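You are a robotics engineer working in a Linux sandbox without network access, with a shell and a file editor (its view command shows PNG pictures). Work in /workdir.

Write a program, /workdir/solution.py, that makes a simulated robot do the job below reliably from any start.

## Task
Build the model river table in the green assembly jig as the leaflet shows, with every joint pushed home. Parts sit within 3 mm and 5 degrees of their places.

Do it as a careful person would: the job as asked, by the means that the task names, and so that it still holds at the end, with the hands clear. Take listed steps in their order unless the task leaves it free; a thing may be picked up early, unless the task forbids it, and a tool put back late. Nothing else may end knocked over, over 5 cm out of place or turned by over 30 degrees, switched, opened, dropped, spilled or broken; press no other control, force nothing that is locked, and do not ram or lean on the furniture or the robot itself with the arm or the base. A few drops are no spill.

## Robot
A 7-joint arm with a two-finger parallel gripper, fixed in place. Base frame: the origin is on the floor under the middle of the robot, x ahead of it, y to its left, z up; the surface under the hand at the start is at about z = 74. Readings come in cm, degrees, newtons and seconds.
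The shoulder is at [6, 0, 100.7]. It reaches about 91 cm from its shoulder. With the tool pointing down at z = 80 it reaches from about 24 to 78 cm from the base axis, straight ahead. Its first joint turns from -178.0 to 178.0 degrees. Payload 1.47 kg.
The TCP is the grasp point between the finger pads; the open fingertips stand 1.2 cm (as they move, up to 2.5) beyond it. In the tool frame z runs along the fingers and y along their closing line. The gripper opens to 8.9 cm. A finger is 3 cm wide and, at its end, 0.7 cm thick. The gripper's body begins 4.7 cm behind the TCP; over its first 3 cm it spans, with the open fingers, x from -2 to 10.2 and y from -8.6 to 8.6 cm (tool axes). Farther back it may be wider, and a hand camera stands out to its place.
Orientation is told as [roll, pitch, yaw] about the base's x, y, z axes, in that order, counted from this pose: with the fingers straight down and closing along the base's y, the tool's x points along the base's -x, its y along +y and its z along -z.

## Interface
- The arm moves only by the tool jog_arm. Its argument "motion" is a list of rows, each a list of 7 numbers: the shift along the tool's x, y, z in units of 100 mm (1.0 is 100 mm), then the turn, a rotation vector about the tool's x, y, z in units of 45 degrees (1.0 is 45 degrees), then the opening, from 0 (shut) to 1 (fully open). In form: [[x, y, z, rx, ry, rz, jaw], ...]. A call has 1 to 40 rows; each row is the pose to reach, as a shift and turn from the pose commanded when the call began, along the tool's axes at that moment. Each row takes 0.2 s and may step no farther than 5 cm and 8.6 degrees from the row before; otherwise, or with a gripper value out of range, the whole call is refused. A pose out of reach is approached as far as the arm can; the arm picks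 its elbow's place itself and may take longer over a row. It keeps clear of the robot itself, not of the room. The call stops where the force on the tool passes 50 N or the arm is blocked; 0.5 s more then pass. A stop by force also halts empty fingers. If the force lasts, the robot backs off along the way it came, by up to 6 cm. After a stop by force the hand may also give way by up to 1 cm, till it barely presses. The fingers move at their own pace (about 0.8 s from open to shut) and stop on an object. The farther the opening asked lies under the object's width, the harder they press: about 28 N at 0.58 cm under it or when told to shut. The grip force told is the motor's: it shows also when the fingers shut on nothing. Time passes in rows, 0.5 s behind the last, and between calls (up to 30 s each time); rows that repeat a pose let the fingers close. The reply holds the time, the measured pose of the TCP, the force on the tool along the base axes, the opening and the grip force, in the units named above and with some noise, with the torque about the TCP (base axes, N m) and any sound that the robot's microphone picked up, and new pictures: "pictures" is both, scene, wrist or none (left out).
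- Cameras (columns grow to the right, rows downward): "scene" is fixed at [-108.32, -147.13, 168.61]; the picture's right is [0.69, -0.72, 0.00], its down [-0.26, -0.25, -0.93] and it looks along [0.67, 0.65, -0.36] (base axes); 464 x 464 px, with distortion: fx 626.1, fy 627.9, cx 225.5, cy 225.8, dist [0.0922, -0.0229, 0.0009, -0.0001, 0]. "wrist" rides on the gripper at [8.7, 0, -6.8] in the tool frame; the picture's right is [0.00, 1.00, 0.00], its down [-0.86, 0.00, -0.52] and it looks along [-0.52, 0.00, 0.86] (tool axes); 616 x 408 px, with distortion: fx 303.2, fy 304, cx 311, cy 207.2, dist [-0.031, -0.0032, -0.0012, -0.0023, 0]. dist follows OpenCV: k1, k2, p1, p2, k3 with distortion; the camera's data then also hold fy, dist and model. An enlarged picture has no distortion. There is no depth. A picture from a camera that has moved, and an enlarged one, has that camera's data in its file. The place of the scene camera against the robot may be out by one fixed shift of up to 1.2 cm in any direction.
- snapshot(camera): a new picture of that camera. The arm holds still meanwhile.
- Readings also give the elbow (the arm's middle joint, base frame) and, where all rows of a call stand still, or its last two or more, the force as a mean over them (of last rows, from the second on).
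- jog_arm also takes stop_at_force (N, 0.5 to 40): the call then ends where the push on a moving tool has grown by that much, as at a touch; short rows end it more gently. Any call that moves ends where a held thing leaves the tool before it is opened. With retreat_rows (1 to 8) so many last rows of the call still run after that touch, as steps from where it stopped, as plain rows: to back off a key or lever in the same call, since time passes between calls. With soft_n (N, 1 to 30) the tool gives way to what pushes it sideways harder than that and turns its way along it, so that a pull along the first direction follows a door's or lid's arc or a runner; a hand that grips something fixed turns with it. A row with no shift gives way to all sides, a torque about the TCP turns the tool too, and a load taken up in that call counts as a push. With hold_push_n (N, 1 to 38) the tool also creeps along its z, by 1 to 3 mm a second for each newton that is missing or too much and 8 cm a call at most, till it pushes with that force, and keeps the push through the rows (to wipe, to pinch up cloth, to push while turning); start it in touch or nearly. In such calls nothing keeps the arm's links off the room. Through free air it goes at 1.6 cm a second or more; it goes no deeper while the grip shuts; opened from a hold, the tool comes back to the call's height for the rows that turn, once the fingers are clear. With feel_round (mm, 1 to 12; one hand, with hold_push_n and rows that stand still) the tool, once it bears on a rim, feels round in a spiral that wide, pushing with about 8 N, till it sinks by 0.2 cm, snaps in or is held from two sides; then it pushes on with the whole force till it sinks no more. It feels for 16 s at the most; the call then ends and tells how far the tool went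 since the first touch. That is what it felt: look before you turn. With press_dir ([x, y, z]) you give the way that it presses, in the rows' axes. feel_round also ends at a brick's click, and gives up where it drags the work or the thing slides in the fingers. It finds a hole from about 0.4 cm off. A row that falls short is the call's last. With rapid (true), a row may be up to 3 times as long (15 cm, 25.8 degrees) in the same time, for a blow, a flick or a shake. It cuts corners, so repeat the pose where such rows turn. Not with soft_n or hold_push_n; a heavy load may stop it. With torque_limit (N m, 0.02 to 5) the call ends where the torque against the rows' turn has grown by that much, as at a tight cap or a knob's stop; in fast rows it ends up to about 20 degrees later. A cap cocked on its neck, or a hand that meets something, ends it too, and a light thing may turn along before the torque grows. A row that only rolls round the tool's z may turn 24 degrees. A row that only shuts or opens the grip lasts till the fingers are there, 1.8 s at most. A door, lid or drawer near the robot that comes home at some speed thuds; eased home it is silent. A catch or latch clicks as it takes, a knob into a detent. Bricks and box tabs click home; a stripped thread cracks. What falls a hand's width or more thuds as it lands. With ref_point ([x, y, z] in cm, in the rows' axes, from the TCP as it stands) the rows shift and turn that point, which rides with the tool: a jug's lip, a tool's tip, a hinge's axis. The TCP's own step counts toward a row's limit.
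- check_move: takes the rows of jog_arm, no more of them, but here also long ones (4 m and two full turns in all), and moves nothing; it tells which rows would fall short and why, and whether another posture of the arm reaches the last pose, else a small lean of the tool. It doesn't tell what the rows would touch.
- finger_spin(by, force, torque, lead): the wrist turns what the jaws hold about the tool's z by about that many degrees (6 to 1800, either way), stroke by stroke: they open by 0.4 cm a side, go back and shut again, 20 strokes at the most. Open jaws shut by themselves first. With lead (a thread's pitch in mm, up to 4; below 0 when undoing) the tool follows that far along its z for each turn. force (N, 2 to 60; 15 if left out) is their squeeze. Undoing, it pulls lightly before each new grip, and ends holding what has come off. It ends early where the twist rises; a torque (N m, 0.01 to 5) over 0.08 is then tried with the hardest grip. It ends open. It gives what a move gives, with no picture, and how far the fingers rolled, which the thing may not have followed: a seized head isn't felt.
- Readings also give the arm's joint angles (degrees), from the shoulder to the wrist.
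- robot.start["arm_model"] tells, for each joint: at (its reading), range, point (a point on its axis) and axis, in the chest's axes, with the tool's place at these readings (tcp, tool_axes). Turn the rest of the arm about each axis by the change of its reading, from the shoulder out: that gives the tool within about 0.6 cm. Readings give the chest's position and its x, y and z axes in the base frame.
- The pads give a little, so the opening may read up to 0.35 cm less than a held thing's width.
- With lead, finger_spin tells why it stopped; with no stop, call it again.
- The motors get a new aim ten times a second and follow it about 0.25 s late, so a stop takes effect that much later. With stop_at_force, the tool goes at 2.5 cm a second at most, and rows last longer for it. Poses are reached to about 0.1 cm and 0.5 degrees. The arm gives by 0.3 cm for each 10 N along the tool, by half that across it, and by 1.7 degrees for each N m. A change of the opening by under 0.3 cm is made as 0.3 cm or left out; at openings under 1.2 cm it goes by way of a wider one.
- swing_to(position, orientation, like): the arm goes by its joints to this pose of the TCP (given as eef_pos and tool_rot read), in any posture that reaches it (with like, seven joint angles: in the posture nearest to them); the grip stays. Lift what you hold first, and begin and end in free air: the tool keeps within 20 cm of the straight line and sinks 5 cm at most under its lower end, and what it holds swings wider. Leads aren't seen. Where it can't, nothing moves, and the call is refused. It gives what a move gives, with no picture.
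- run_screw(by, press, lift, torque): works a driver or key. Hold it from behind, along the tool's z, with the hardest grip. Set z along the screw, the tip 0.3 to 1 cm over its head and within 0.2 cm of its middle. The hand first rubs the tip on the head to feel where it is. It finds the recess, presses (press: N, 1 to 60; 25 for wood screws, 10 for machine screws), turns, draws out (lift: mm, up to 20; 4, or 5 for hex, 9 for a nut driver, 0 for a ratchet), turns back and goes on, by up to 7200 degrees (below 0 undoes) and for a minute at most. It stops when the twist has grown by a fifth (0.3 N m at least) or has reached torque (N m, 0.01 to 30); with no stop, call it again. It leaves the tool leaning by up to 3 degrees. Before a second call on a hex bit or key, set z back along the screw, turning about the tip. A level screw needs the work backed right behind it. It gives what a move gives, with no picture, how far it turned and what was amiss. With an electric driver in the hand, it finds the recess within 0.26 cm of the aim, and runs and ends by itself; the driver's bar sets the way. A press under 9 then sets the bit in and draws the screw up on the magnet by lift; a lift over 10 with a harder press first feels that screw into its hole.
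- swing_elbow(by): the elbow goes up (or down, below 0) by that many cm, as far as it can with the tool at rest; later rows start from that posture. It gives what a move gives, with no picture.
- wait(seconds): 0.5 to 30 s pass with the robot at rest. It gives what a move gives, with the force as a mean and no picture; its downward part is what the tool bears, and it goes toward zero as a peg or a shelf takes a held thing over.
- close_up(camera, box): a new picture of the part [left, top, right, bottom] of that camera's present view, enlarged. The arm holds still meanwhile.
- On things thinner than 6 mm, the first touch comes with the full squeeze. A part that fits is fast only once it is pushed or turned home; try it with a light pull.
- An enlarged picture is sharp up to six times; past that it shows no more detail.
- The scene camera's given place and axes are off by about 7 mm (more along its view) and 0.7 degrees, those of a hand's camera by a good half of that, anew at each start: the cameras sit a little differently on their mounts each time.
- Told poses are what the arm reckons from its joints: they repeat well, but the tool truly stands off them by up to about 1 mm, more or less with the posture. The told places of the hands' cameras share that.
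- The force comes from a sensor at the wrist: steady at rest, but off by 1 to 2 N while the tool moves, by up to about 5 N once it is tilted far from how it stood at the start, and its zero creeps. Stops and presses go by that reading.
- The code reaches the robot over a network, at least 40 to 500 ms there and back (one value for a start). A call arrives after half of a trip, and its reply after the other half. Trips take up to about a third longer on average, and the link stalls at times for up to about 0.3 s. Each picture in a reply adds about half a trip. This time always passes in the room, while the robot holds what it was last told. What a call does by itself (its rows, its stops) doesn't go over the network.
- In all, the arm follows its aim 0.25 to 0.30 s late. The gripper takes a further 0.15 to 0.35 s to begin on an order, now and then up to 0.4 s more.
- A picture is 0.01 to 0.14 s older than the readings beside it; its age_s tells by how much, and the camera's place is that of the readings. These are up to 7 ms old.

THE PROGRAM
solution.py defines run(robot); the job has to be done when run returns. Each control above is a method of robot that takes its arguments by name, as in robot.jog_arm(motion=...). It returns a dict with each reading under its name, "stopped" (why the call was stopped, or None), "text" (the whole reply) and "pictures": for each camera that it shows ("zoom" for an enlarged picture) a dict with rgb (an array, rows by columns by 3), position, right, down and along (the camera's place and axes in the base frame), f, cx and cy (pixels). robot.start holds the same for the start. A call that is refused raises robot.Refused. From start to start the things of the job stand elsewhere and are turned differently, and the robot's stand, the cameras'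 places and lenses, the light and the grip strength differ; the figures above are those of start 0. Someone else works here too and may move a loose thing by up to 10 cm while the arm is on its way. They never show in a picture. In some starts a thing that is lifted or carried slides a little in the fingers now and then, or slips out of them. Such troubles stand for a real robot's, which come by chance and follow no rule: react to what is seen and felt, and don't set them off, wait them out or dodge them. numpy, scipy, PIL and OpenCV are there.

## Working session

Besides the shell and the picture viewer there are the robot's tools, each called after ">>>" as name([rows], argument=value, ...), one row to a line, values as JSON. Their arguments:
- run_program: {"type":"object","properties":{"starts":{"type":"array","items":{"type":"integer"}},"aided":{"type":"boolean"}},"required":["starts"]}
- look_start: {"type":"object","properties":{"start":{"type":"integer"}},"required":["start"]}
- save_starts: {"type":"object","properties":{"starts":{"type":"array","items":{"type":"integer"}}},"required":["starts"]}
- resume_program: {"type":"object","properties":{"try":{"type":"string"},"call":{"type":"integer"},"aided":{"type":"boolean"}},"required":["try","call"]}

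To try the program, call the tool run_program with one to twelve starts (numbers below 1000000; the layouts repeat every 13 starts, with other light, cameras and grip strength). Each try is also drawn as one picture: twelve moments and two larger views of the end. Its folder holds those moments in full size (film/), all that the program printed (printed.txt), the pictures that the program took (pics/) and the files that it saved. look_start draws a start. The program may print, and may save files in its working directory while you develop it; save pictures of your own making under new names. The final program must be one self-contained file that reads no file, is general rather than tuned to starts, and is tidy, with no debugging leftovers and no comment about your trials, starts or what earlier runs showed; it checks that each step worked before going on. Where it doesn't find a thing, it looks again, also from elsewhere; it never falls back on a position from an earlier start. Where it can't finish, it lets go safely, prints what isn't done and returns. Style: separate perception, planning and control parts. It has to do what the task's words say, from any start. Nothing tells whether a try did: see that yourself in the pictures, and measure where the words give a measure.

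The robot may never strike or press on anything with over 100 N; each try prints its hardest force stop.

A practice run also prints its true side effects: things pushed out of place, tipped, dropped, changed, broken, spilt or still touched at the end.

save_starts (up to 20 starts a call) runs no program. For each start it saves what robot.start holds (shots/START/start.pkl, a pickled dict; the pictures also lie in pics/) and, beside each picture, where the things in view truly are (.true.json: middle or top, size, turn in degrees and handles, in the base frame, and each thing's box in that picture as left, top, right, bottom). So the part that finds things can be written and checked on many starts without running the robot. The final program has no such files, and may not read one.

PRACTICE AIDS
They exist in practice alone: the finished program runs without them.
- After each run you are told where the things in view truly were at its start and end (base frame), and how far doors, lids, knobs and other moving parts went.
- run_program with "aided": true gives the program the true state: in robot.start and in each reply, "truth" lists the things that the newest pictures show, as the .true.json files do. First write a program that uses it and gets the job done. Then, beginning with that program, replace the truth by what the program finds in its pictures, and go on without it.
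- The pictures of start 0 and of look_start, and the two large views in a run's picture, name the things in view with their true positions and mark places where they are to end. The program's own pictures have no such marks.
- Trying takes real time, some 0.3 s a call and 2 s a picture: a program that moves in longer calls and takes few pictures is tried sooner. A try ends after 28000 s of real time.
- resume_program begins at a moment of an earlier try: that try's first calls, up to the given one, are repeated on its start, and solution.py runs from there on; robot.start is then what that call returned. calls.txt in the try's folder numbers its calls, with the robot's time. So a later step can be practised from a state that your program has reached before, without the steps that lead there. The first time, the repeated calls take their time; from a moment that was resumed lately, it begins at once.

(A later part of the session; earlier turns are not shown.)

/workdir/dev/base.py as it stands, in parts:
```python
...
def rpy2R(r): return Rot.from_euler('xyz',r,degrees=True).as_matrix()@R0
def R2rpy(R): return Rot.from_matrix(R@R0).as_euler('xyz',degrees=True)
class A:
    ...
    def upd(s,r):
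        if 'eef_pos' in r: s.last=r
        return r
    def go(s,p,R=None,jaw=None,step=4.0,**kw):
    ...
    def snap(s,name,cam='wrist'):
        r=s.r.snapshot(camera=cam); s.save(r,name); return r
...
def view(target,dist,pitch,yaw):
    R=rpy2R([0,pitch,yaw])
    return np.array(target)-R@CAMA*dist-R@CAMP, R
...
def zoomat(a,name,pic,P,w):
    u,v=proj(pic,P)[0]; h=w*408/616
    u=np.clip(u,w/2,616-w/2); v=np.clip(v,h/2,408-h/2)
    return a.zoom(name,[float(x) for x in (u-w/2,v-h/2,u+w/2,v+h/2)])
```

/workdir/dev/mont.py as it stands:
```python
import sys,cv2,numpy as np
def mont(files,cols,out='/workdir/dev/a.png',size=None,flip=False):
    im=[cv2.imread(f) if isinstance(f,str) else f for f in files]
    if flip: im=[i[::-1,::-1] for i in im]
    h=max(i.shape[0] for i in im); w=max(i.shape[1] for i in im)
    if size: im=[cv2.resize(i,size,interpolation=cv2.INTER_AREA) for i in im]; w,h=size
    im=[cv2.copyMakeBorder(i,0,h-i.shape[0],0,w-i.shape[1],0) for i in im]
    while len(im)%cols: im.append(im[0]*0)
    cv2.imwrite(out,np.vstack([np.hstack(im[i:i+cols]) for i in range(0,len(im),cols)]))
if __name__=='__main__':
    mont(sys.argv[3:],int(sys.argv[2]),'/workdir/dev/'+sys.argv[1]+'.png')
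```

View /workdir/dev/a.png

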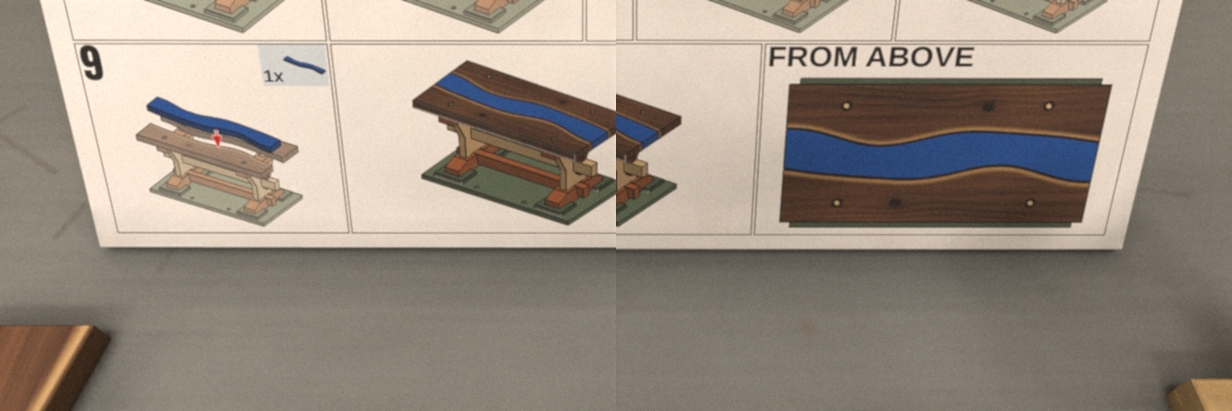

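View /workdir/dev/b.png

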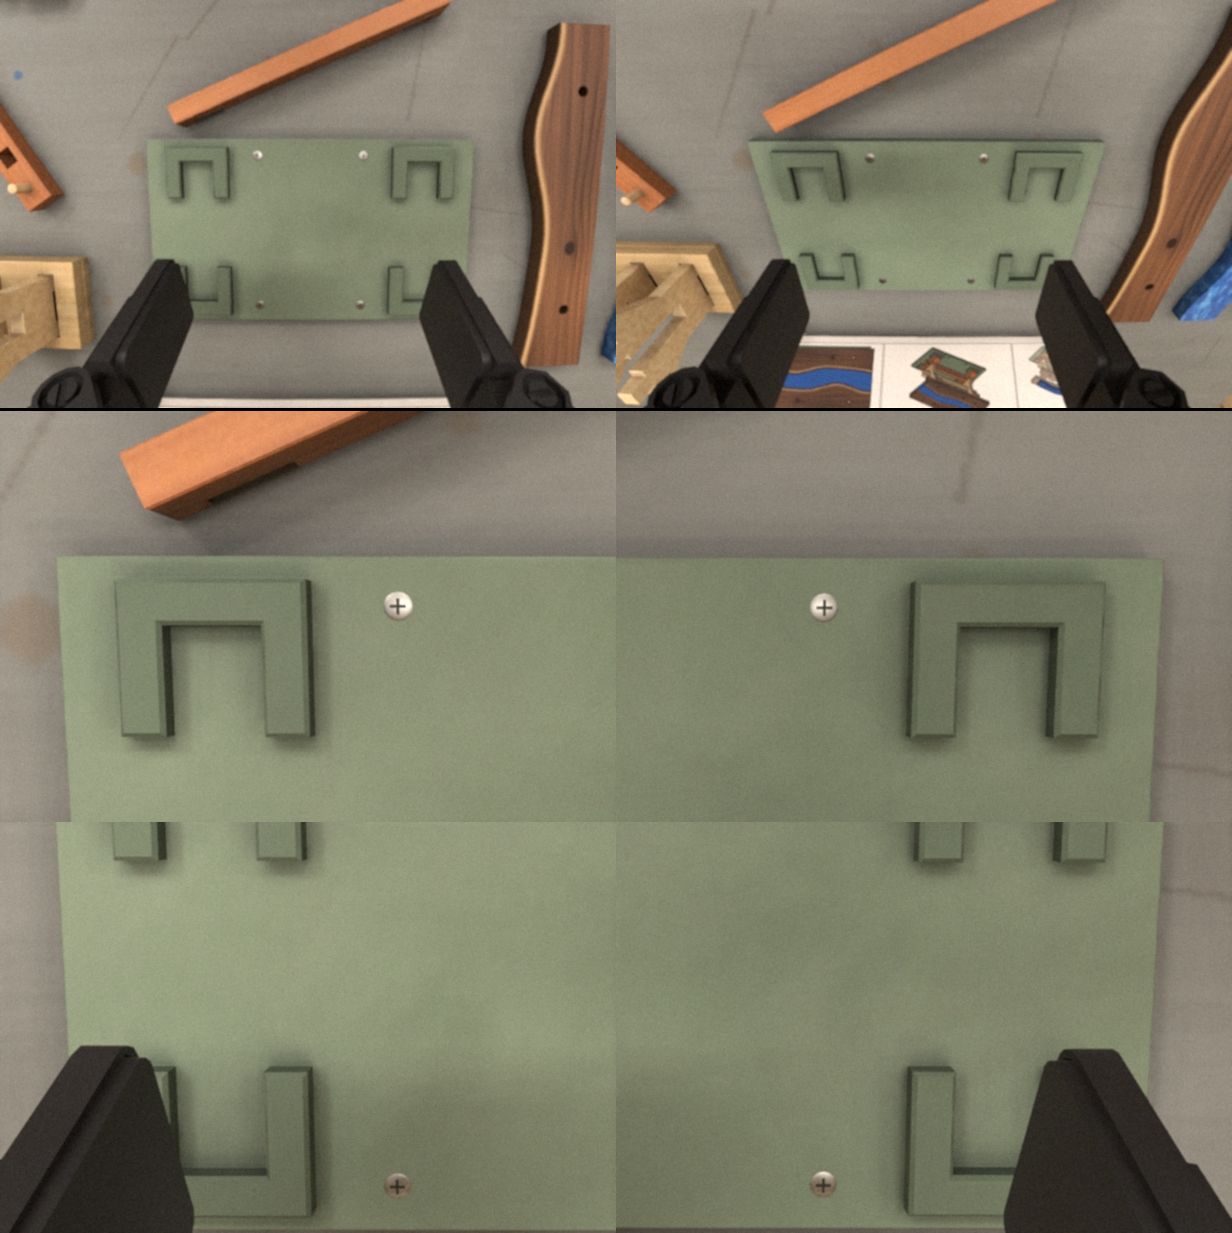

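```bash
cd /workdir; cat >> dev/base.py <<'E'
class Kin:
    def __init__(s,start):
        m=start['arm_model']; C=np.array(start['chest axes']).T; c=np.array(start['chest position'])
        s.at=np.radians(m['at']); s.lim=np.radians(m['range'])
        s.pt=np.array(m['point'])@C.T+c; s.ax=np.array(m['axis'])@C.T; s.ax/=np.linalg.norm(s.ax,axis=1)[:,None]
        s.p0=C@m['tcp']+c; s.R0=C@np.array(m['tool_axes']).T
    def fk(s,q):
        R=np.eye(3); t=np.zeros(3); P=[];A=[]
        for i in range(7):
            P.append(R@s.pt[i]+t); A.append(R@s.ax[i])
            Ri=cv2.Rodrigues(s.ax[i]*(q[i]-s.at[i]))[0]
            t=t+R@(s.pt[i]-Ri@s.pt[i]); R=R@Ri
        return R@s.p0+t,R@s.R0,np.array(P),np.array(A)
    def ik(s,p,R):
        az=np.arctan2(p[1],p[0]-6); yaw=np.arctan2(-R[1,0],-R[0,0])
        q=np.array([az,0.2,0,1.7,0,1.3,(az-yaw+2*np.pi)%(2*np.pi)-np.pi])
        for it in range(60):
            pp,RR,P,A=s.fk(q)
            e=np.r_[(p-pp)/30,cv2.Rodrigues(R@RR.T)[0].ravel()]
            if np.linalg.norm(e)<1e-4: break
            J=np.r_[np.cross(A,pp-P).T/30,A.T]; J[:,2]=0
            d=J.T@np.linalg.solve(J@J.T+1e-4*np.eye(6),e)
            q+=d*min(1,0.3/np.abs(d).max())
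        q[6]=(q[6]+np.pi)%(2*np.pi)-np.pi
        return np.degrees(q),np.linalg.norm(e)
def swing(a,k,p,R):
    q,e=k.ik(np.array(p,float),R)
    t=a.last['time_s']
    try: r=a.upd(a.r.swing_to(position=[float(x) for x in p],orientation=[float(x) for x in R2rpy(R)],like=[float(x) for x in q]))
    except a.r.Refused as ex:
        print('refused',ex,q.round(),e); return None
    a.p,a.R=np.array(p,float),R
    print('swing',np.round(p,2),R2rpy(R).round(1),q.round(),round(e,4),'->',r['eef_pos'],r['tool_rot'],r['joint angles'],r['stopped'],round(r['time_s']-t,1))
    return r
E
cat dev/base.py > solution.py; cat >> solution.py <<'E'
def run(robot):
    a=A(robot); k=Kin(robot.start)
    J=[48.3,3.2,75]
    r=swing(a,k,[48,3,105],rpy2R([0,0,90])); print(r['text'])
    for i in range(5):
        r=robot.jog_arm(motion=[[0,0,0,0,0,0,1]],pictures='wrist'); w=r['pictures']['wrist']
        print(r['eef_pos'],r['tool_rot'],r['joint angles'],w['position'],w['right'],w['along'])
        w=robot.snapshot(camera='wrist')['pictures']['wrist']; print('   ',w['position'],w['right'],w['along'])
    print(robot.check_move(motion=[[0,-4,0,0,0,0,1]])['text'])
    print(robot.check_move(motion=[[0,4,0,0,0,0,1]])['text'])
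    n=0
    for pitch,yaw,d in ((20,30,26),(0,30,26),(20,90,26),(0,90,26),(20,150,26),(20,180,26),(10,-150,26),(20,-90,26),(0,-90,26),(20,-30,26),(0,-30,34),(20,-30,16)):
        p,R=view(J,d,pitch,yaw)
        if n in(0,): r=swing(a,k,p,R)
        else: r=a.go(p,R)
        r=a.snap(f'j{n}'); pic=r['pictures']['wrist']
        for i,(dx,dy) in enumerate(((-6.2,-4.3),(-6.2,4.3),(6.2,-4.3),(6.2,4.3))):
            zoomat(a,f'j{n}_{i}',pic,np.add(J,[dx,dy,0]),103)
        n+=1
E
```

```text
(no output)
```

>>> run_program(starts=[11], aided=true)

```text
start 11: the program ran to its end; ended at 35 s after 85 calls; force stops 0; side effects: none; picture: runs/006_start11/film.png
truly, at the start (base frame, cm): table foot middle [36.2, -40.1, 75.3], turned 88.0 degrees; table leg middle [57.3, -19.8, 80.5], turned -90.0 degrees; tusk wedge middle [57.3, -30.1, 77.4], turned -90.0 degrees; top bearer middle [42.6, -23.8, 75.6], turned 124.0 degrees; walnut top half middle [48.3, 25.2, 74.8], turned 0.0 degrees; table foot middle [28.5, -23.2, 75.3], turned 173.0 degrees; table leg middle [57.3, -24.8, 80.5], turned -90.0 degrees; tusk wedge middle [57.3, -34.5, 77.4], turned -90.0 degrees; top bearer middle [49.4, -45.1, 75.6], turned -135.0 degrees; walnut top half middle [48.3, 43.2, 74.8], turned 0.0 degrees; foot rail middle [36.3, 3.0, 75.0], turned -67.0 degrees; slotted stretcher middle [27.1, 13.6, 75.1], turned 96.0 degrees; resin river middle [48.3, 34.7, 74.8], turned 0.0 degrees; slotted block middle [57.3, -27.3, 75.0], turned -90.0 degrees; leaflet middle [76.7, 3.2, 87.3], turned -90.0 degrees
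truly, at the end (base frame, cm): table foot middle [36.2, -40.1, 75.3], turned 88.0 degrees; table leg middle [57.3, -19.8, 80.5], turned -90.0 degrees; tusk wedge middle [57.3, -30.1, 77.4], turned -90.0 degrees; top bearer middle [42.6, -23.8, 75.6], turned 124.0 degrees; walnut top half middle [48.3, 25.2, 74.8], turned 0.0 degrees; table foot middle [28.5, -23.2, 75.3], turned 173.0 degrees; table leg middle [57.3, -24.8, 80.5], turned -90.0 degrees; tusk wedge middle [57.3, -34.5, 77.4], turned -90.0 degrees; top bearer middle [49.4, -45.1, 75.6], turned -135.0 degrees; walnut top half middle [48.3, 43.2, 74.8], turned 0.0 degrees; foot rail middle [36.3, 3.0, 75.0], turned -67.0 degrees; slotted stretcher middle [27.1, 13.6, 75.1], turned 96.0 degrees; resin river middle [48.3, 34.7, 74.8], turned 0.0 degrees; leaflet middle [76.7, 3.2, 87.3], turned -90.0 degrees; slotted block middle [57.3, -27.3, 75.0], turned -90.0 degrees
 115.1, 0.3, 76.2, 94.1] [ 47.98  -5.66 111.76] [-1.      0.0046  0.0032] [-4.000e-04  5.178e-01 -8.555e-01]
    [ 47.98  -5.66 111.76] [-1.      0.0046  0.0032] [-4.000e-04  5.178e-01 -8.555e-01]
[48.02, 2.97, 105.03] [0.2, -0.1, 89.7] [2.6, -11.1, 1.3, 115.1, 0.3, 76.2, 94.1] [ 47.98  -5.66 111.76] [-1.      0.0046  0.0032] [-4.000e-04  5.178e-01 -8.555e-01]
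    [ 47.98  -5.66 111.76] [-1.      0.0046  0.0032] [-4.000e-04  5.178e-01 -8.555e-01]
would fall short: row 1 (row 1: the arm is stretched; short by 16.3 cm and 0.0 degrees; no clear posture reaches the last pose from here)
would fall short: row 1 (row 1: the arm would meet the robot's body; short by 8.5 cm and 0.0 degrees; no clear posture reaches the last pose from here)
swing [49.   3.6 91.2] [ 0. 20. 30.] [  9.  11.   0. 112.  -7.  77. 161.] 0.0 -> [49.06, 3.61, 91.23] [0.1, 20.1, 30.1] [4.5, 11.0, 4.4, 111.1, -8.1, 77.0, 162.0] None 6.6
go [44.15  0.81 90.5 ] [ 0.  0. 30.] -> [44.16, 0.83, 90.51] [-0.1, 0.1, 30.1] [5.5, -12.2, -4.0, 140.7, -1.3, 51.5, 152.3] [0.1, -0.2, -0.2]
go [48.3  4.  91.2] [ 0. 20. 90.] -> [48.33, 4.08, 91.2] [0.1, 20.1, 90.0] [11.8, -0.9, 2.8, 128.0, -22.4, 60.2, 117.1] [-0.3, -0.2, 0.1]
go [48.3  -1.59 90.5 ] [ 0.  0. 90.] -> [48.33, -1.62, 90.45] [0.0, 0.1, 90.2] [5.0, -4.2, -7.0, 132.5, -0.8, 51.7, 88.3] [-0.2, 0.1, 0.0]
go [47.6  3.6 91.2] [  0.  20. 150.] -> [47.58, 3.68, 91.24] [0.1, 20.1, 150.3] [10.4, -15.0, -1.4, 147.4, -23.4, 34.0, 56.6] [0.3, -0.2, -0.5]
go [47.5  3.2 91.2] [  0.  20. 180.] -> [47.5, 3.24, 91.16] [0.2, 20.1, -179.9] [18.7, -18.0, -14.6, 151.7, -13.6, 26.2, 15.2] [0.2, -0.2, -0.1]
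go [50.05  4.21 91.1 ] [   0.   10. -150.] -> [50.04, 4.23, 91.09] [0.0, 10.0, -149.9] [29.8, -7.6, -25.6, 137.0, 1.7, 40.9, -27.1] [-0.1, -0.2, -0.2]
go [48.3  2.4 91.2] [  0.  20. -90.] -> [48.32, 2.41, 91.22] [0.0, 20.0, -89.8] [33.1, -4.2, -38.4, 131.4, 21.2, 55.7, -107.9] [-0.3, 0.3, 0.0]
go [48.3   7.99 90.5 ] [  0.   0. -90.] -> [48.32, 8.0, 90.47] [0.2, 0.0, -89.9] [37.8, -3.4, -26.8, 131.3, -2.1, 51.5, -77.8] [0.1, 0.2, 0.0]
go [49.   2.8 91.2] [  0.  20. -30.] -> [49.01, 2.77, 91.2] [0.2, 20.2, -29.9] [33.2, 12.0, -37.0, 112.6, 16.4, 76.8, -160.9] [-0.3, -0.1, 0.3]
go [40.57  7.66 97.35] [  0.   0. -30.] -> [40.53, 7.67, 97.33] [0.0, -0.1, -30.2] [39.2, -25.0, -23.6, 138.0, -10.8, 65.5, -127.7] [0.1, -0.1, -0.2]
go [50.67  1.83 81.39] [  0.  20. -30.] -> [50.66, 1.81, 81.37] [0.1, 20.0, -29.8] [29.6, 25.2, -34.5, 113.9, 24.7, 66.1, -169.1] [-0.4, 0.1, 0.3]
```

```bash
cd /workdir/runs/006_start11; head -24 printed.txt; python3 ../../dev/mont.py a 4 j0_?_zoom.png j3_?_zoom.png j5_?_zoom.png j11_?_zoom.png; ls -la --time-style=full-iso | sort -k7 | sed -n '2p;$p'
```

```text
swing [ 48   3 105] [ 0.  0. 90.] [  4. -11.   0. 115.   0.  76.  94.] 0.0 -> [48.04, 2.98, 105.03] [0.2, 0.0, 89.8] [2.7, -11.1, 1.2, 115.1, 0.3, 76.2, 94.1] None 2.9
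time_s: 2.9
eef_pos: [48.04, 2.98, 105.03]
tool_rot: [0.2, 0.0, 89.8]
contact_force: [-0.2, 0.0, 0.1]
wrist_torque: [0.01, -0.03, 0.0]
finger_gap: 8.89
gripper_force: 0.0
joint angles: [2.7, -11.1, 1.2, 115.1, 0.3, 76.2, 94.1]
elbow: [5.51, 0.1, 130.49]
chest position: [0.03, 0.02, 100.69]
chest axes: [[1.0, 0.0, 0.0], [0.0, 1.0, 0.0], [0.0, 0.0, 1.0]]
[48.02, 2.98, 105.03] [0.2, -0.1, 89.7] [2.6, -11.1, 1.3, 115.1, 0.3, 76.2, 94.1] [ 47.97  -5.66 111.76] [-1.      0.0046  0.0032] [-3.000e-04  5.178e-01 -8.555e-01]
    [ 47.97  -5.66 111.76] [-1.      0.0046  0.0031] [-3.000e-04  5.178e-01 -8.555e-01]
[48.02, 2.98, 105.03] [0.2, -0.1, 89.7] [2.6, -11.1, 1.3, 115.1, 0.3, 76.2, 94.1] [ 47.98  -5.66 111.76] [-1.      0.0046  0.0032] [-4.000e-04  5.178e-01 -8.555e-01]
    [ 47.98  -5.66 111.76] [-1.      0.0046  0.0032] [-4.000e-04  5.178e-01 -8.555e-01]
[48.02, 2.98, 105.03] [0.2, -0.1, 89.7] [2.6, -11.1, 1.3, 115.1, 0.3, 76.2, 94.1] [ 47.98  -5.66 111.76] [-1.      0.0046  0.0032] [-4.000e-04  5.178e-01 -8.555e-01]
    [ 47.98  -5.66 111.76] [-1.      0.0046  0.0032] [-4.000e-04  5.178e-01 -8.555e-01]
[48.02, 2.97, 105.03] [0.2, -0.1, 89.7] [2.6, -11.1, 1.3, 115.1, 0.3, 76.2, 94.1] [ 47.98  -5.66 111.76] [-1.      0.0046  0.0032] [-4.000e-04  5.178e-01 -8.555e-01]
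    [ 47.98  -5.66 111.76] [-1.      0.0046  0.0032] [-4.000e-04  5.178e-01 -8.555e-01]
[48.02, 2.97, 105.03] [0.2, -0.1, 89.7] [2.6, -11.1, 1.3, 115.1, 0.3, 76.2, 94.1] [ 47.98  -5.66 111.76] [-1.      0.0046  0.0032] [-4.000e-04  5.178e-01 -8.555e-01]
    [ 47.98  -5.66 111.76] [-1.      0.0046  0.0032] [-4.000e-04  5.178e-01 -8.555e-01]
would fall short: row 1 (row 1: the arm is stretched; short by 16.3 cm and 0.0 degrees; no clear posture reaches the last pose from here)
would fall short: row 1 (row 1: the arm would meet the robot's body; short by 8.5 cm and 0.0 degrees; no clear posture reaches the last pose from here)
-rw-r--r-- 1 agent agent   1575 1970-01-01 00:00:00.000000000 +0000 calls.txt
drwxr-xr-x 4 agent agent   4096 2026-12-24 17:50:41.514919363 +0000 .
```

View /workdir/dev/a.png

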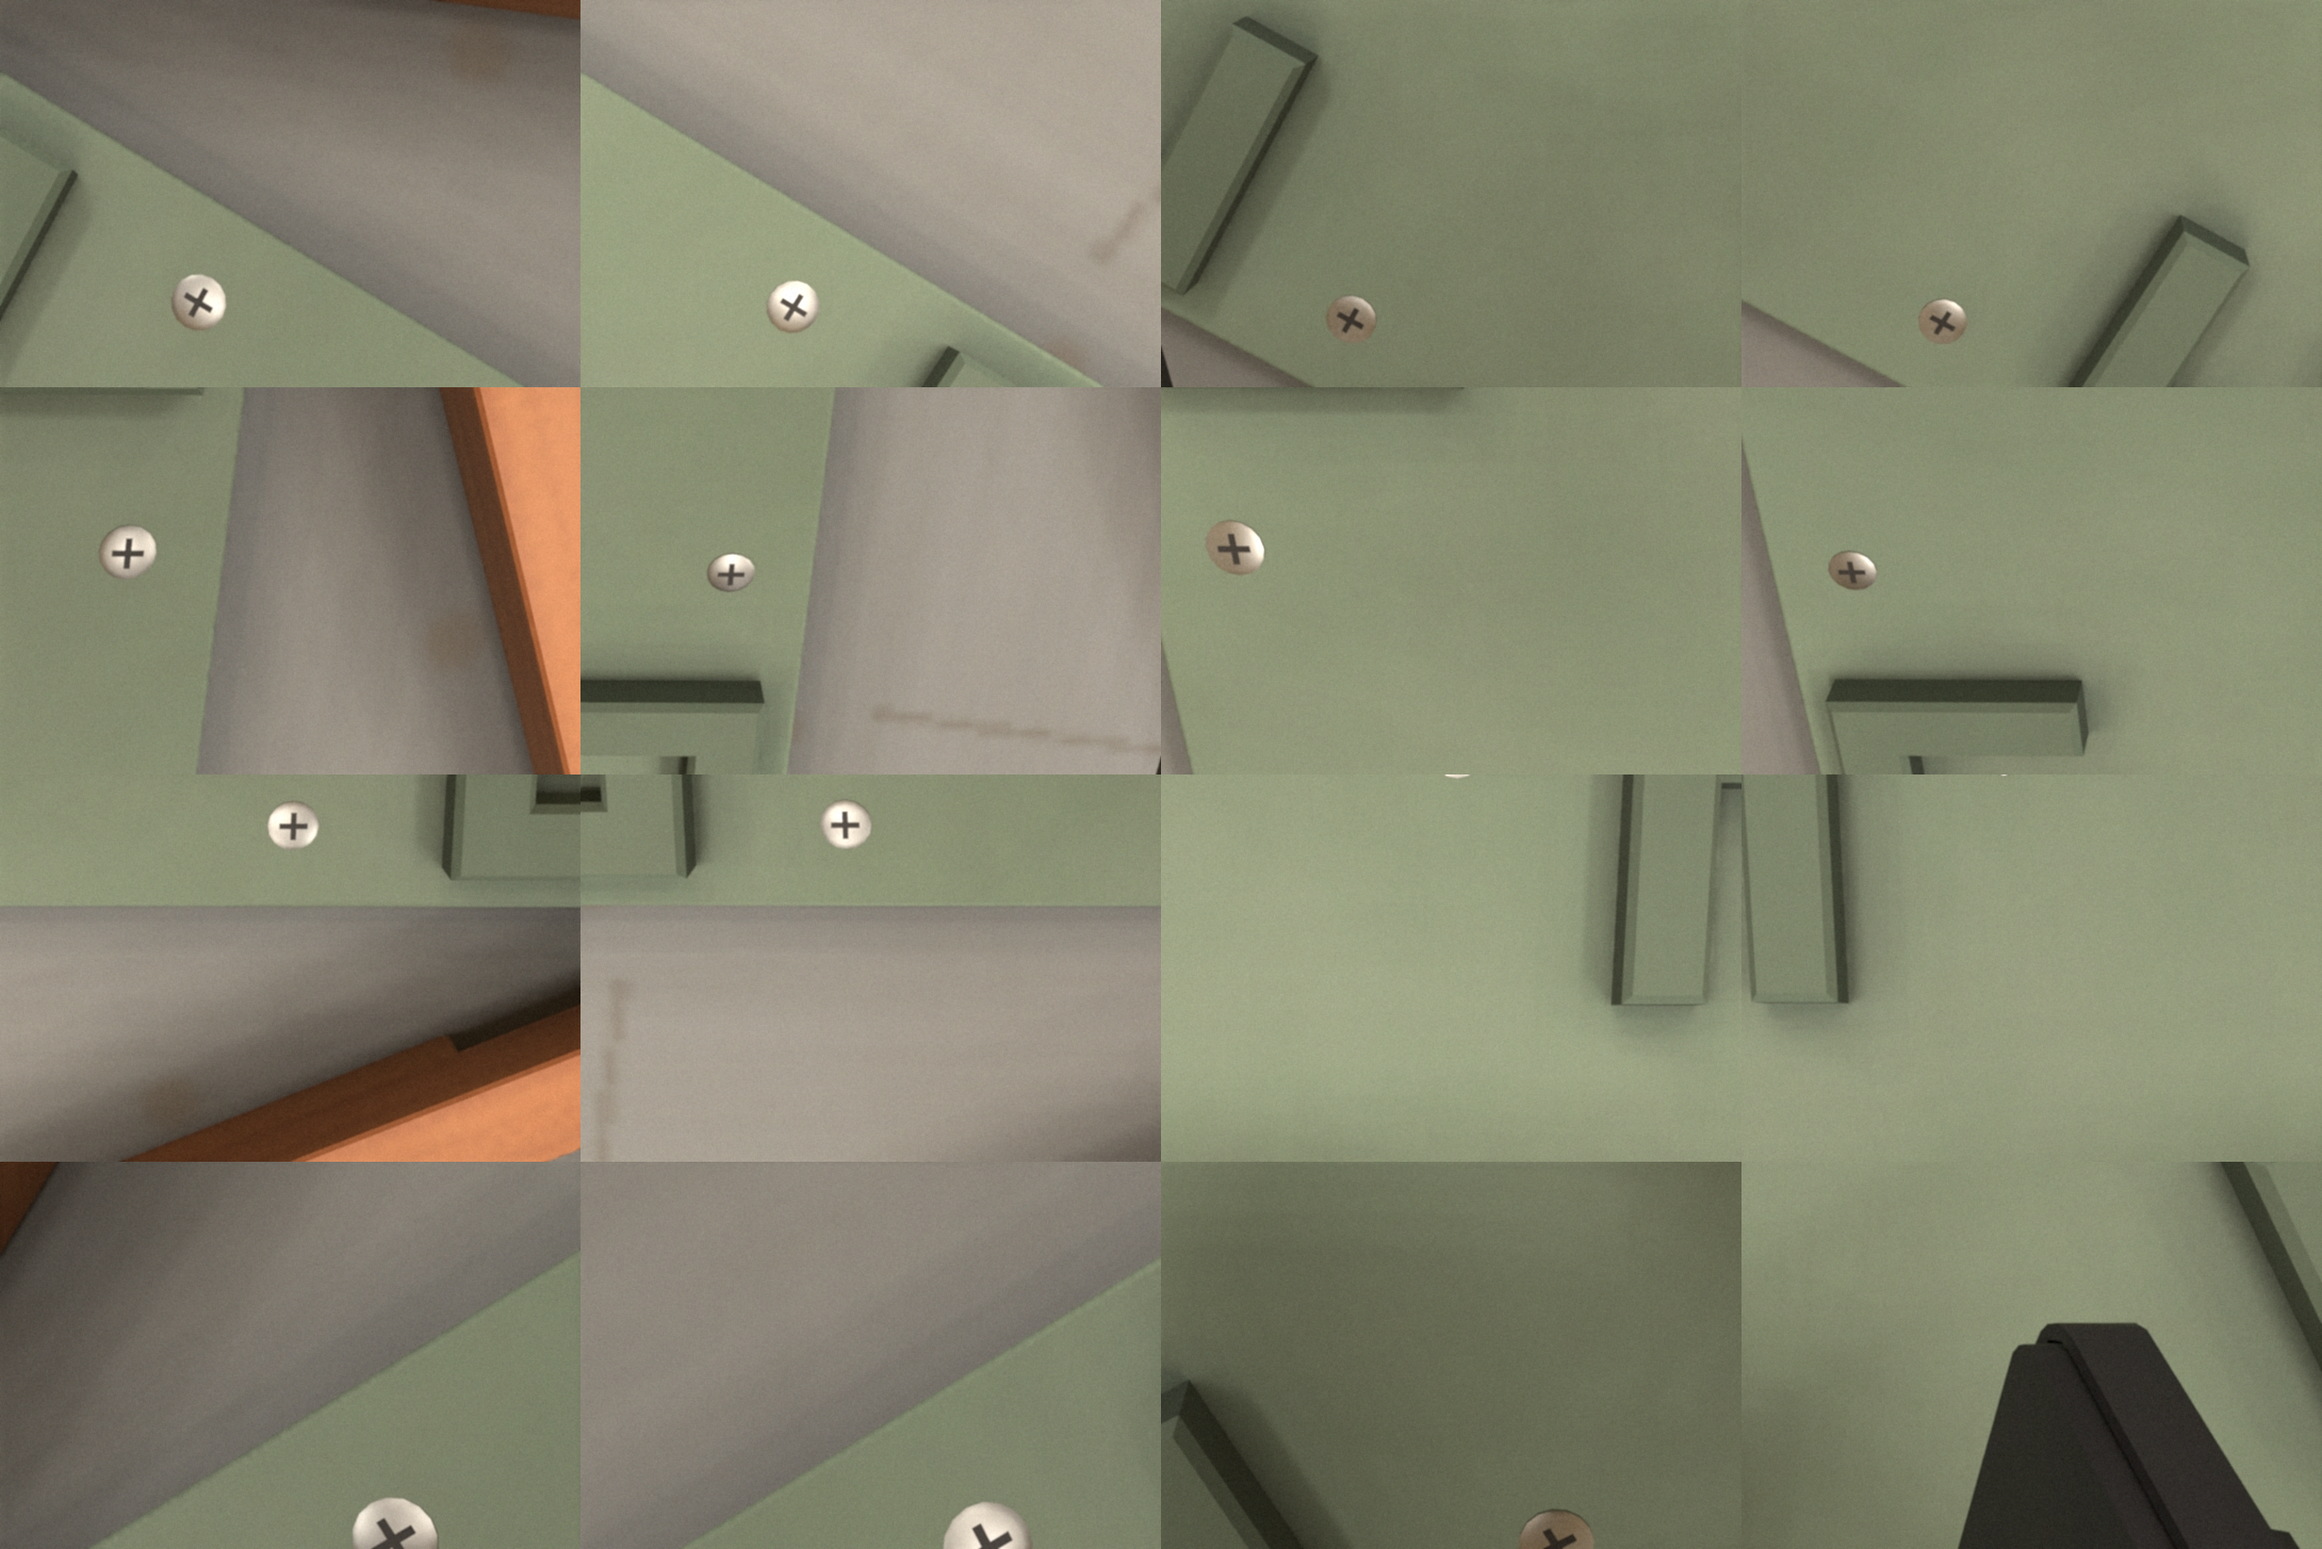

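```bash
cd /workdir; cat > dev/cal.py <<'E'
import sys,pickle,glob; sys.path.insert(0,'/workdir/dev')
from base import *
from scipy.optimize import least_squares
from scipy import ndimage as ndi
def crosses(rgb):
    f=cv2.GaussianBlur(rgb.astype(np.float32),(0,0),1.0)
    m=(f[...,0]>f[...,1]*0.99)
    m=ndi.binary_fill_holes(m)
    lab,n=ndi.label(ndi.binary_opening(m,iterations=2)); out=[]
    for i,sl in enumerate(ndi.find_objects(lab)):
        mm=lab==i+1; A=mm.sum()
        if A<100 or A>12000 or sl[0].start==0 or sl[1].start==0 or sl[0].stop==m.shape[0] or sl[1].stop==m.shape[1]: continue
        r=np.sqrt(A/np.pi); g=np.log(f.mean(2)+1)
        k=cv2.getStructuringElement(cv2.MORPH_ELLIPSE,(int(r*.6)|1,)*2)
        bh=cv2.morphologyEx(g,cv2.MORPH_BLACKHAT,k)*ndi.binary_erosion(mm,iterations=max(1,int(r*.15)))
        if bh.max()<0.3: continue
        w=np.clip((bh/bh.max()-0.3)/0.3,0,1)
        cy,cx=ndi.center_of_mass(w); out.append((cx,cy))
    return out
def cam(pic):
    R=np.c_[pic['right'],pic['down'],pic['along']]; u,s,vt=np.linalg.svd(R)
    return np.array(pic['position']),u@vt
def corr(pic,x):
    p,R=cam(pic); return p+R@x[:3],R@Rot.from_rotvec(x[3:6]).as_matrix()
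def calib(pics,J,verbose=True):
    obs=[]
    for name,pic in pics:
        for c in crosses(pic['rgb']):
            p,R=cam(pic); d=R@[(c[0]-pic['cx'])/pic['f'],(c[1]-pic['cy'])/pic['f'],1]
            P=p+d*(75-p[2])/d[2]; obs.append((name,pic,np.array(c),P))
    from scipy.cluster.hierarchy import fclusterdata
    ids=fclusterdata(np.array([o[3] for o in obs]),2,'distance')-1
    keep=[i for i in np.unique(ids) if (ids==i).sum()>3]
    obs=[(o,keep.index(i)) for o,i in zip(obs,ids) if i in keep]
    P0=np.array([np.mean([o[3] for o,i in obs if i==k],0) for k in range(len(keep))])
    def res(x):
        out=[]
        for (name,pic,c,_),i in obs:
            p,R=corr(pic,x); d=R.T@(x[9+3*i:12+3*i]-p)
            out.append(np.array([d[0]*(1+x[6])/d[2]-(c[0]-pic['cx'])/pic['f'],d[1]*(1+x[6])/d[2]-(c[1]-pic['cy'])/pic['f']])*d[2])
        return np.r_[np.ravel(out),x[6]*FW,x[7],x[8]]
    for FW in (0.01,100):
        s=least_squares(res,np.r_[np.zeros(9),P0.ravel()],loss='soft_l1',f_scale=0.05)
        print(s.x[:3].round(3),np.degrees(s.x[3:6]).round(3),s.x[6],'rms',np.sqrt(np.mean(s.fun**2)))
        P=s.x[9:].reshape(-1,3); print(P.round(3)); print(np.linalg.norm(P[:,None]-P,axis=2).round(3))
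    if verbose:
        for ((name,*_),i),r in zip(obs,s.fun[:-3].reshape(-1,2)): print(name,i,r.round(3),end=' | ')
    return s.x[:6],P
if __name__=='__main__':
    pics=[(f.split('/')[-1][:-4],pickle.load(open(f,'rb'))['pictures']['zoom']) for f in sorted(glob.glob(sys.argv[1]+'/j*_?.pkl'))]
    calib(pics,None)
E
python3 dev/cal.py runs/006_start11
```

```text
[ 0.197  0.389 -0.123] [ 0.326 -0.124 -0.17 ] -0.008830235265886461 rms 0.008327128574641572
[[44.165  7.76  75.016]
 [44.167 -1.334 75.017]
 [57.524 -1.334 75.006]
 [57.516  7.765 75.01 ]]
[[ 0.     9.094 16.161 13.351]
 [ 9.094  0.    13.357 16.155]
 [16.161 13.357  0.     9.099]
 [13.351 16.155  9.099  0.   ]]
[ 0.189  0.375 -0.101] [ 0.3   -0.11  -0.222] -4.889529725846825e-06 rms 0.008662448913843568
[[44.199  7.714 75.011]
 [44.211 -1.295 75.012]
 [57.441 -1.282 75.   ]
 [57.424  7.73  75.004]]
[[ 0.     9.009 16.008 13.225]
 [ 9.009  0.    13.23  16.002]
 [16.008 13.23   0.     9.012]
 [13.225 16.002  9.012  0.   ]]
j0_0 1 [0.006 0.004] | j0_1 0 [0.008 0.009] | j0_2 2 [ 0.001 -0.   ] | j0_3 3 [-0.003  0.013] | j10_0 1 [-0.004 -0.001] | j10_1 0 [-0.009 -0.016] | j10_2 2 [-0.002 -0.008] | j10_3 3 [-0.001 -0.006] | j1_0 1 [-0.013 -0.007] | j1_1 0 [-0.011 -0.004] | j1_2 2 [-0.01   0.009] | j1_3 3 [-0.003  0.006] | j2_0 1 [0.004 0.013] | j2_1 0 [-0.001  0.018] | j2_2 2 [0.012 0.003] | j2_3 3 [-0.002 -0.007] | j3_0 1 [-0.01  0.01] | j3_1 0 [-0.001  0.022] | j3_2 2 [ 0.006 -0.003] | j3_3 3 [0.005 0.002] | j4_0 1 [0.014 0.   ] | j4_1 0 [ 0.026 -0.006] | j5_0 1 [-0.007 -0.012] | j5_1 0 [-0.002 -0.012] | j6_0 1 [ 0.017 -0.004] | j6_1 0 [0.017 0.002] | j7_0 1 [-0.003 -0.009] | j7_1 0 [ 0.004 -0.011] | j7_2 2 [ 0.006 -0.01 ] | j7_3 3 [ 0.005 -0.001] | j8_0 1 [-0.013  0.004] | j8_1 0 [-0.001  0.   ] | j8_2 2 [0.004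 0.002] | j8_3 3 [-0.017 -0.007] | j9_0 1 [-0.004 -0.002] | j9_1 0 [-0.009 -0.001] | j9_2 2 [-0.004  0.009] | j9_3 3 [-0.003  0.006] | 
```

```bash
cd /workdir; cat dev/base.py > solution.py; cat >> solution.py <<'E'
def run(robot):
    a=A(robot); k=Kin(robot.start)
    def shot(name,T,d,pitch,yaw,zs,sw=False):
        p,R=view(T,d,pitch,yaw)
        if sw:
            a.go(np.r_[a.p[:2],105]); swing(a,k,np.r_[p[:2],105],R)
        a.go(p,R)
        r=a.snap(name); pic=r['pictures']['wrist']
        for i,(P,w) in enumerate(zs): zoomat(a,f'{name}_{i}',pic,np.array(P),w)
    def line(c,yaw,ss,w,z): return [([c[0]+s*np.cos(np.radians(yaw)),c[1]+s*np.sin(np.radians(yaw)),z],w) for s in ss]
    F=[36.2,-40.1]
    shot('footT',F+[76],22,25,-90,line(F,178,(-3,3),130,76)+line(F,0,(0,),220,76),True)
    shot('footS',F+[76],22,-20,-90,line(F,178,(-3,3),130,76)+line(F,0,(0,),220,76))
    B=[49.4,-45.1]
    shot('bearT',B+[76],22,25,-135,line(B,-45,(-3.5,3.5),130,76)+line(B,0,(0,),240,76))
    shot('bearS',B+[76],22,-20,-135,line(B,-45,(-3.5,3.5),130,76)+line(B,0,(0,),240,76))
    L=[57.3,-19.8]
    shot('legS',L+[81],24,-28,-90,[(L+[84],150),(L+[78],150),(L+[81],240)],True)
    shot('legT',[57.3,-25,84],22,25,-90,[(L+[86],170),([57.3,-24.8,86],170),([57.3,-32,80],130),([57.3,-27,76],400)])
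    shot('wedS',[57.3,-32,78],21,-15,-180,[([57.3,-32,78],130),([57.3,-22,82],240)])
    shot('wedS2',[57.3,-32,78],24,-15,-270,[([57.3,-32,78],130),([57.3,-22,82],240)])
    Rr=[36.3,3.0]
    shot('railS',Rr+[75],26,-25,-157,line(Rr,-67,(-9,9),130,75)+line(Rr,0,(0,),350,75),True)
    shot('railT',Rr+[76],26,25,-157,line(Rr,-67,(-9,9),130,76))
    S=[27.1,13.6]
    shot('strS',S+[75],26,-20,-174,line(S,96,(-10.5,10.5),130,75)+line(S,0,(0,),380,75))
    shot('strT',[S[0]+3,S[1],76],30,0,-174,line(S,96,(-10.5,10.5),103,76))
    for n,W in (('wal0',[48.3,25.2]),('riv',[48.3,34.7]),('wal1',[48.3,43.2])):
        shot(n,W+[75.6],28,25,-270,line(W,0,(-10,0,10),150,75.6),n=='wal0')
    shot('walS',[48.3,25.2,75],28,-20,-270,line([48.3,25.2],0,(-10,0,10),150,75.6)+line([48.3,34.7],0,(-10,0,10),130,75.6))
    shot('jigT',[50.8,3.2,75],26,25,-180,[([50.8+x,3.2+y,75.5],120) for x in (-5,5) for y in (-9.5,9.5)])
E
```

```text
(no output)
```

>>> run_program(starts=[11], aided=true)

```text
start 11: the program ran to its end; ended at 59 s after 94 calls; force stops 0; side effects: none; picture: runs/007_start11/film.png
truly, at the start (base frame, cm): table foot middle [36.2, -40.1, 75.3], turned 88.0 degrees; table leg middle [57.3, -19.8, 80.5], turned -90.0 degrees; tusk wedge middle [57.3, -30.1, 77.4], turned -90.0 degrees; top bearer middle [42.6, -23.8, 75.6], turned 124.0 degrees; walnut top half middle [48.3, 25.2, 74.8], turned 0.0 degrees; table foot middle [28.5, -23.2, 75.3], turned 173.0 degrees; table leg middle [57.3, -24.8, 80.5], turned -90.0 degrees; tusk wedge middle [57.3, -34.5, 77.4], turned -90.0 degrees; top bearer middle [49.4, -45.1, 75.6], turned -135.0 degrees; walnut top half middle [48.3, 43.2, 74.8], turned 0.0 degrees; foot rail middle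 [36.3, 3.0, 75.0], turned -67.0 degrees; slotted stretcher middle [27.1, 13.6, 75.1], turned 96.0 degrees; resin river middle [48.3, 34.7, 74.8], turned 0.0 degrees; slotted block middle [57.3, -27.3, 75.0], turned -90.0 degrees; leaflet middle [76.7, 3.2, 87.3], turned -90.0 degrees
truly, at the end (base frame, cm): table foot middle [36.2, -40.1, 75.3], turned 88.0 degrees; table leg middle [57.3, -19.8, 80.5], turned -90.0 degrees; tusk wedge middle [57.3, -30.1, 77.4], turned -90.0 degrees; top bearer middle [42.6, -23.8, 75.6], turned 124.0 degrees; walnut top half middle [48.3, 25.2, 74.8], turned 0.0 degrees; table foot middle [28.5, -23.2, 75.3], turned 173.0 degrees; table leg middle [57.3, -24.8, 80.5], turned -90.0 degrees; tusk wedge middle [57.3, -34.5, 77.4], turned -90.0 degrees; top bearer middle [49.4, -45.1, 75.6], turned -135.0 degrees; walnut top half middle [48.3, 43.2, 74.8], turned 0.0 degrees; foot rail middle [36.3, 3.0, 75.0], turned -67.0 degrees; slotted stretcher middle [27.1, 13.6, 75.1], turned 96.0 degrees; resin river middle [48.3, 34.7, 74.8], turned 0.0 degrees; leaflet middle [76.7, 3.2, 87.3], turned -90.0 degrees; slotted block middle [57.3, -27.3, 75.0], turned -90.0 degrees
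2.7, -33.5, 58.7, -71.8] [-0.1, -0.2, 0.0]
go [ 57.3  -27.64  96.09] [ -0.  25. -90.] -> [57.34, -27.68, 96.11] [0.0, 24.8, -90.0] [-36.8, 36.0, 0.3, 68.2, 19.5, 91.2, -128.8] [-0.5, 0.2, 0.2]
go [ 62.33 -32.    88.27] [   0.  -15. -180.] -> [62.29, -31.97, 88.22] [-0.1, -14.8, -179.9] [-20.0, 60.3, -19.4, 39.2, 9.1, 94.9, -32.2] [0.0, 0.0, -0.2]
go [ 57.3  -39.19  90.35] [  0. -15.  90.] -> [60.68, -34.02, 88.85] [0.0, -14.9, 153.7] [-27.6, 67.6, -18.0, 23.6, 14.4, 104.6, -8.7] [-0.1, 0.2, 0.2]
go [ 57.3  -39.19 105.  ] [  0. -15.  90.] -> [60.58, -33.92, 89.49] [0.0, -14.8, 153.8] [-28.1, 68.3, -17.9, 21.0, 14.4, 106.3, -8.5] [-0.3, -0.1, 0.0]
swing [ 46.32   7.25 105.  ] [   0.  -25. -157.] [ 13.   8.   0.  92.  -4. 104. -10.] 0.0001 -> [46.2, 7.32, 105.01] [0.1, -24.9, -157.2] [11.4, 7.6, 1.8, 92.7, -4.5, 104.3, -9.8] None 2.2
go [46.32  7.25 87.03] [   0.  -25. -157.] -> [46.28, 7.29, 87.03] [0.1, -25.0, -157.2] [10.9, 14.8, 1.9, 113.4, -4.9, 76.5, -7.8] [-0.1, -0.1, 0.6]
go [34.26  2.14 92.07] [   0.   25. -157.] -> [34.25, 2.16, 92.05] [-0.2, 25.1, -156.9] [6.7, -59.4, -10.9, 176.0, 1.0, 39.9, -24.5] [-0.5, -0.3, -0.1]
go [36.85 14.62 87.93] [   0.  -20. -174.] -> [36.82, 14.65, 87.85] [-0.1, -20.2, -173.9] [12.2, -2.2, 9.7, 133.1, 6.2, 68.6, 12.5] [-0.4, -0.2, 0.0]
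go [36.92 14.32 94.93] [   0.    0. -174.] -> [36.9, 14.3, 94.89] [0.1, 0.1, -173.8] [13.1, -24.7, 10.8, 143.5, 5.0, 60.8, 14.3] [-0.1, -0.1, -0.2]
go [ 36.92  14.32 105.  ] [   0.    0. -174.] -> [36.95, 14.29, 105.05] [0.1, 0.1, -173.8] [12.7, -27.5, 9.6, 128.9, 4.4, 78.3, 14.2] [0.0, -0.2, -0.1]
swing [ 48.3  27.2 105. ] [-0. 25. 90.] [ 42.  19.   0.  80. -19.  99. 132.] 0.0 -> [48.31, 27.21, 104.96] [0.0, 25.0, 89.8] [41.1, 18.7, 1.1, 79.6, -18.8, 98.7, 132.4] None 3.0
go [48.3  27.2  93.66] [-0. 25. 90.] -> [48.27, 27.14, 93.66] [0.0, 25.1, 89.8] [40.4, 20.5, 1.1, 95.3, -19.0, 82.0, 137.3] [-0.1, -0.1, -0.4]
go [48.3  36.7  93.66] [-0. 25. 90.] -> [48.29, 36.72, 93.61] [0.0, 25.1, 89.9] [46.3, 35.4, 2.8, 72.4, -17.8, 91.7, 141.5] [0.1, -0.2, -0.5]
go [48.3  45.2  93.66] [-0. 25. 90.] -> [48.12, 45.05, 93.61] [0.0, 24.8, 90.4] [53.7, 66.5, -0.8, 18.3, -15.3, 114.6, 138.8] [-0.1, 0.1, -0.1]
go [48.3  13.84 89.18] [ -0. -20.  90.] -> [48.26, 13.78, 89.22] [-0.2, -20.0, 89.9] [14.8, -1.0, -4.3, 133.4, 27.2, 47.1, 81.9] [-0.6, 0.4, 0.1]
go [48.59  3.2  91.07] [   0.   25. -180.] -> [48.57, 3.25, 91.07] [-0.1, 25.1, -179.9] [13.0, -17.0, -9.6, 154.1, -13.2, 17.9, 14.8] [-0.1, -0.4, -0.4]
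```

```bash
cd /workdir; cat > dev/rect.py <<'E'
import sys; sys.path.insert(0,'/workdir/dev')
from cal import *
from mont import mont
X11=np.r_[0.189,0.375,-0.101,np.radians([0.3,-0.11,-0.222])]
def load(f):
    r=pickle.load(open(f+'.pkl','rb')); return list(r['pictures'].values())[0]
def project(pic,P,X=X11):
    p,R=corr(pic,X); d=(P-p)@R; x=d[...,0]/d[...,2]; y=d[...,1]/d[...,2]
    if 'dist' in pic:
        k1,k2,p1,p2,k3=pic['dist']; r2=x*x+y*y; g=1+k1*r2+k2*r2*r2
        x,y=x*g+2*p1*x*y+p2*(r2+2*x*x),y*g+p1*(r2+2*y*y)+2*p2*x*y
    return pic['f']*x+pic['cx'],pic.get('fy',pic['f'])*y+pic['cy']
def rect(pics,o,e1,e2,r1,r2,s=80,X=X11,grid=1.0,gain=1):
    a=np.arange(r1[0],r1[1],1/s); b=np.arange(r2[1],r2[0],-1/s)
    P=np.array(o)+a[None,:,None]*np.array(e1)+b[:,None,None]*np.array(e2)
    out=np.zeros(P.shape,np.uint8)
    for pic in pics:
        u,v=project(pic,P,X); h,w=pic['rgb'].shape[:2]
        im=cv2.remap(pic['rgb'],u.astype(np.float32),v.astype(np.float32),cv2.INTER_CUBIC)
        ok=(u>1)&(v>1)&(u<w-2)&(v<h-2); out[ok]=im[ok]
    out=np.ascontiguousarray(out[...,::-1])
    if gain!=1: out=(255*(out/255)**(1/gain)).astype(np.uint8)
    if grid:
        for x in np.arange(np.ceil(r1[0]),r1[1],grid):
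            for y in np.arange(np.ceil(r2[0]),r2[1],grid):
                c=(int(round((x-r1[0])*s)),int(round((r2[1]-y)*s))); cv2.drawMarker(out,c,(255,255,0),cv2.MARKER_CROSS,5,1)
            cv2.putText(out,f'{x:g}',(int((x-r1[0])*s),12),0,0.4,(0,255,255),1)
        for y in np.arange(np.ceil(r2[0]),r2[1],grid): cv2.putText(out,f'{y:g}',(0,int((r2[1]-y)*s)),0,0.4,(0,255,255),1)
    return out
def D(a): return np.array([np.cos(np.radians(a)),np.sin(np.radians(a)),0])
Z=np.array([0,0,1.])
def L(n,ids,run='007_start11'): return [load(f'/workdir/runs/{run}/{n}_{i}') for i in ids]
E
cd dev; python3 -c "
from rect import *
F=np.array([36.2,-40.1,74]);B=np.array([49.4,-45.1,74])
mont([rect(L('footT',(2,0,1)),F+2.6*Z,D(-2),D(88),(-7,7),(-2,2),100),
rect(L('footS',(2,0,1)),F+1.3*D(88),D(-2),Z,(-7,7),(-.5,3.5),100,gain=1.5),
rect(L('bearT',(2,0,1)),B+1.6*Z,D(-45),D(45),(-7,7),(-2,2),100),
rect(L('bearS',(2,0,1)),B+1.3*D(45),D(-45),Z,(-7,7),(-.5,3.5),100,gain=1.5)],1)
"
```

```text
(no output)
```

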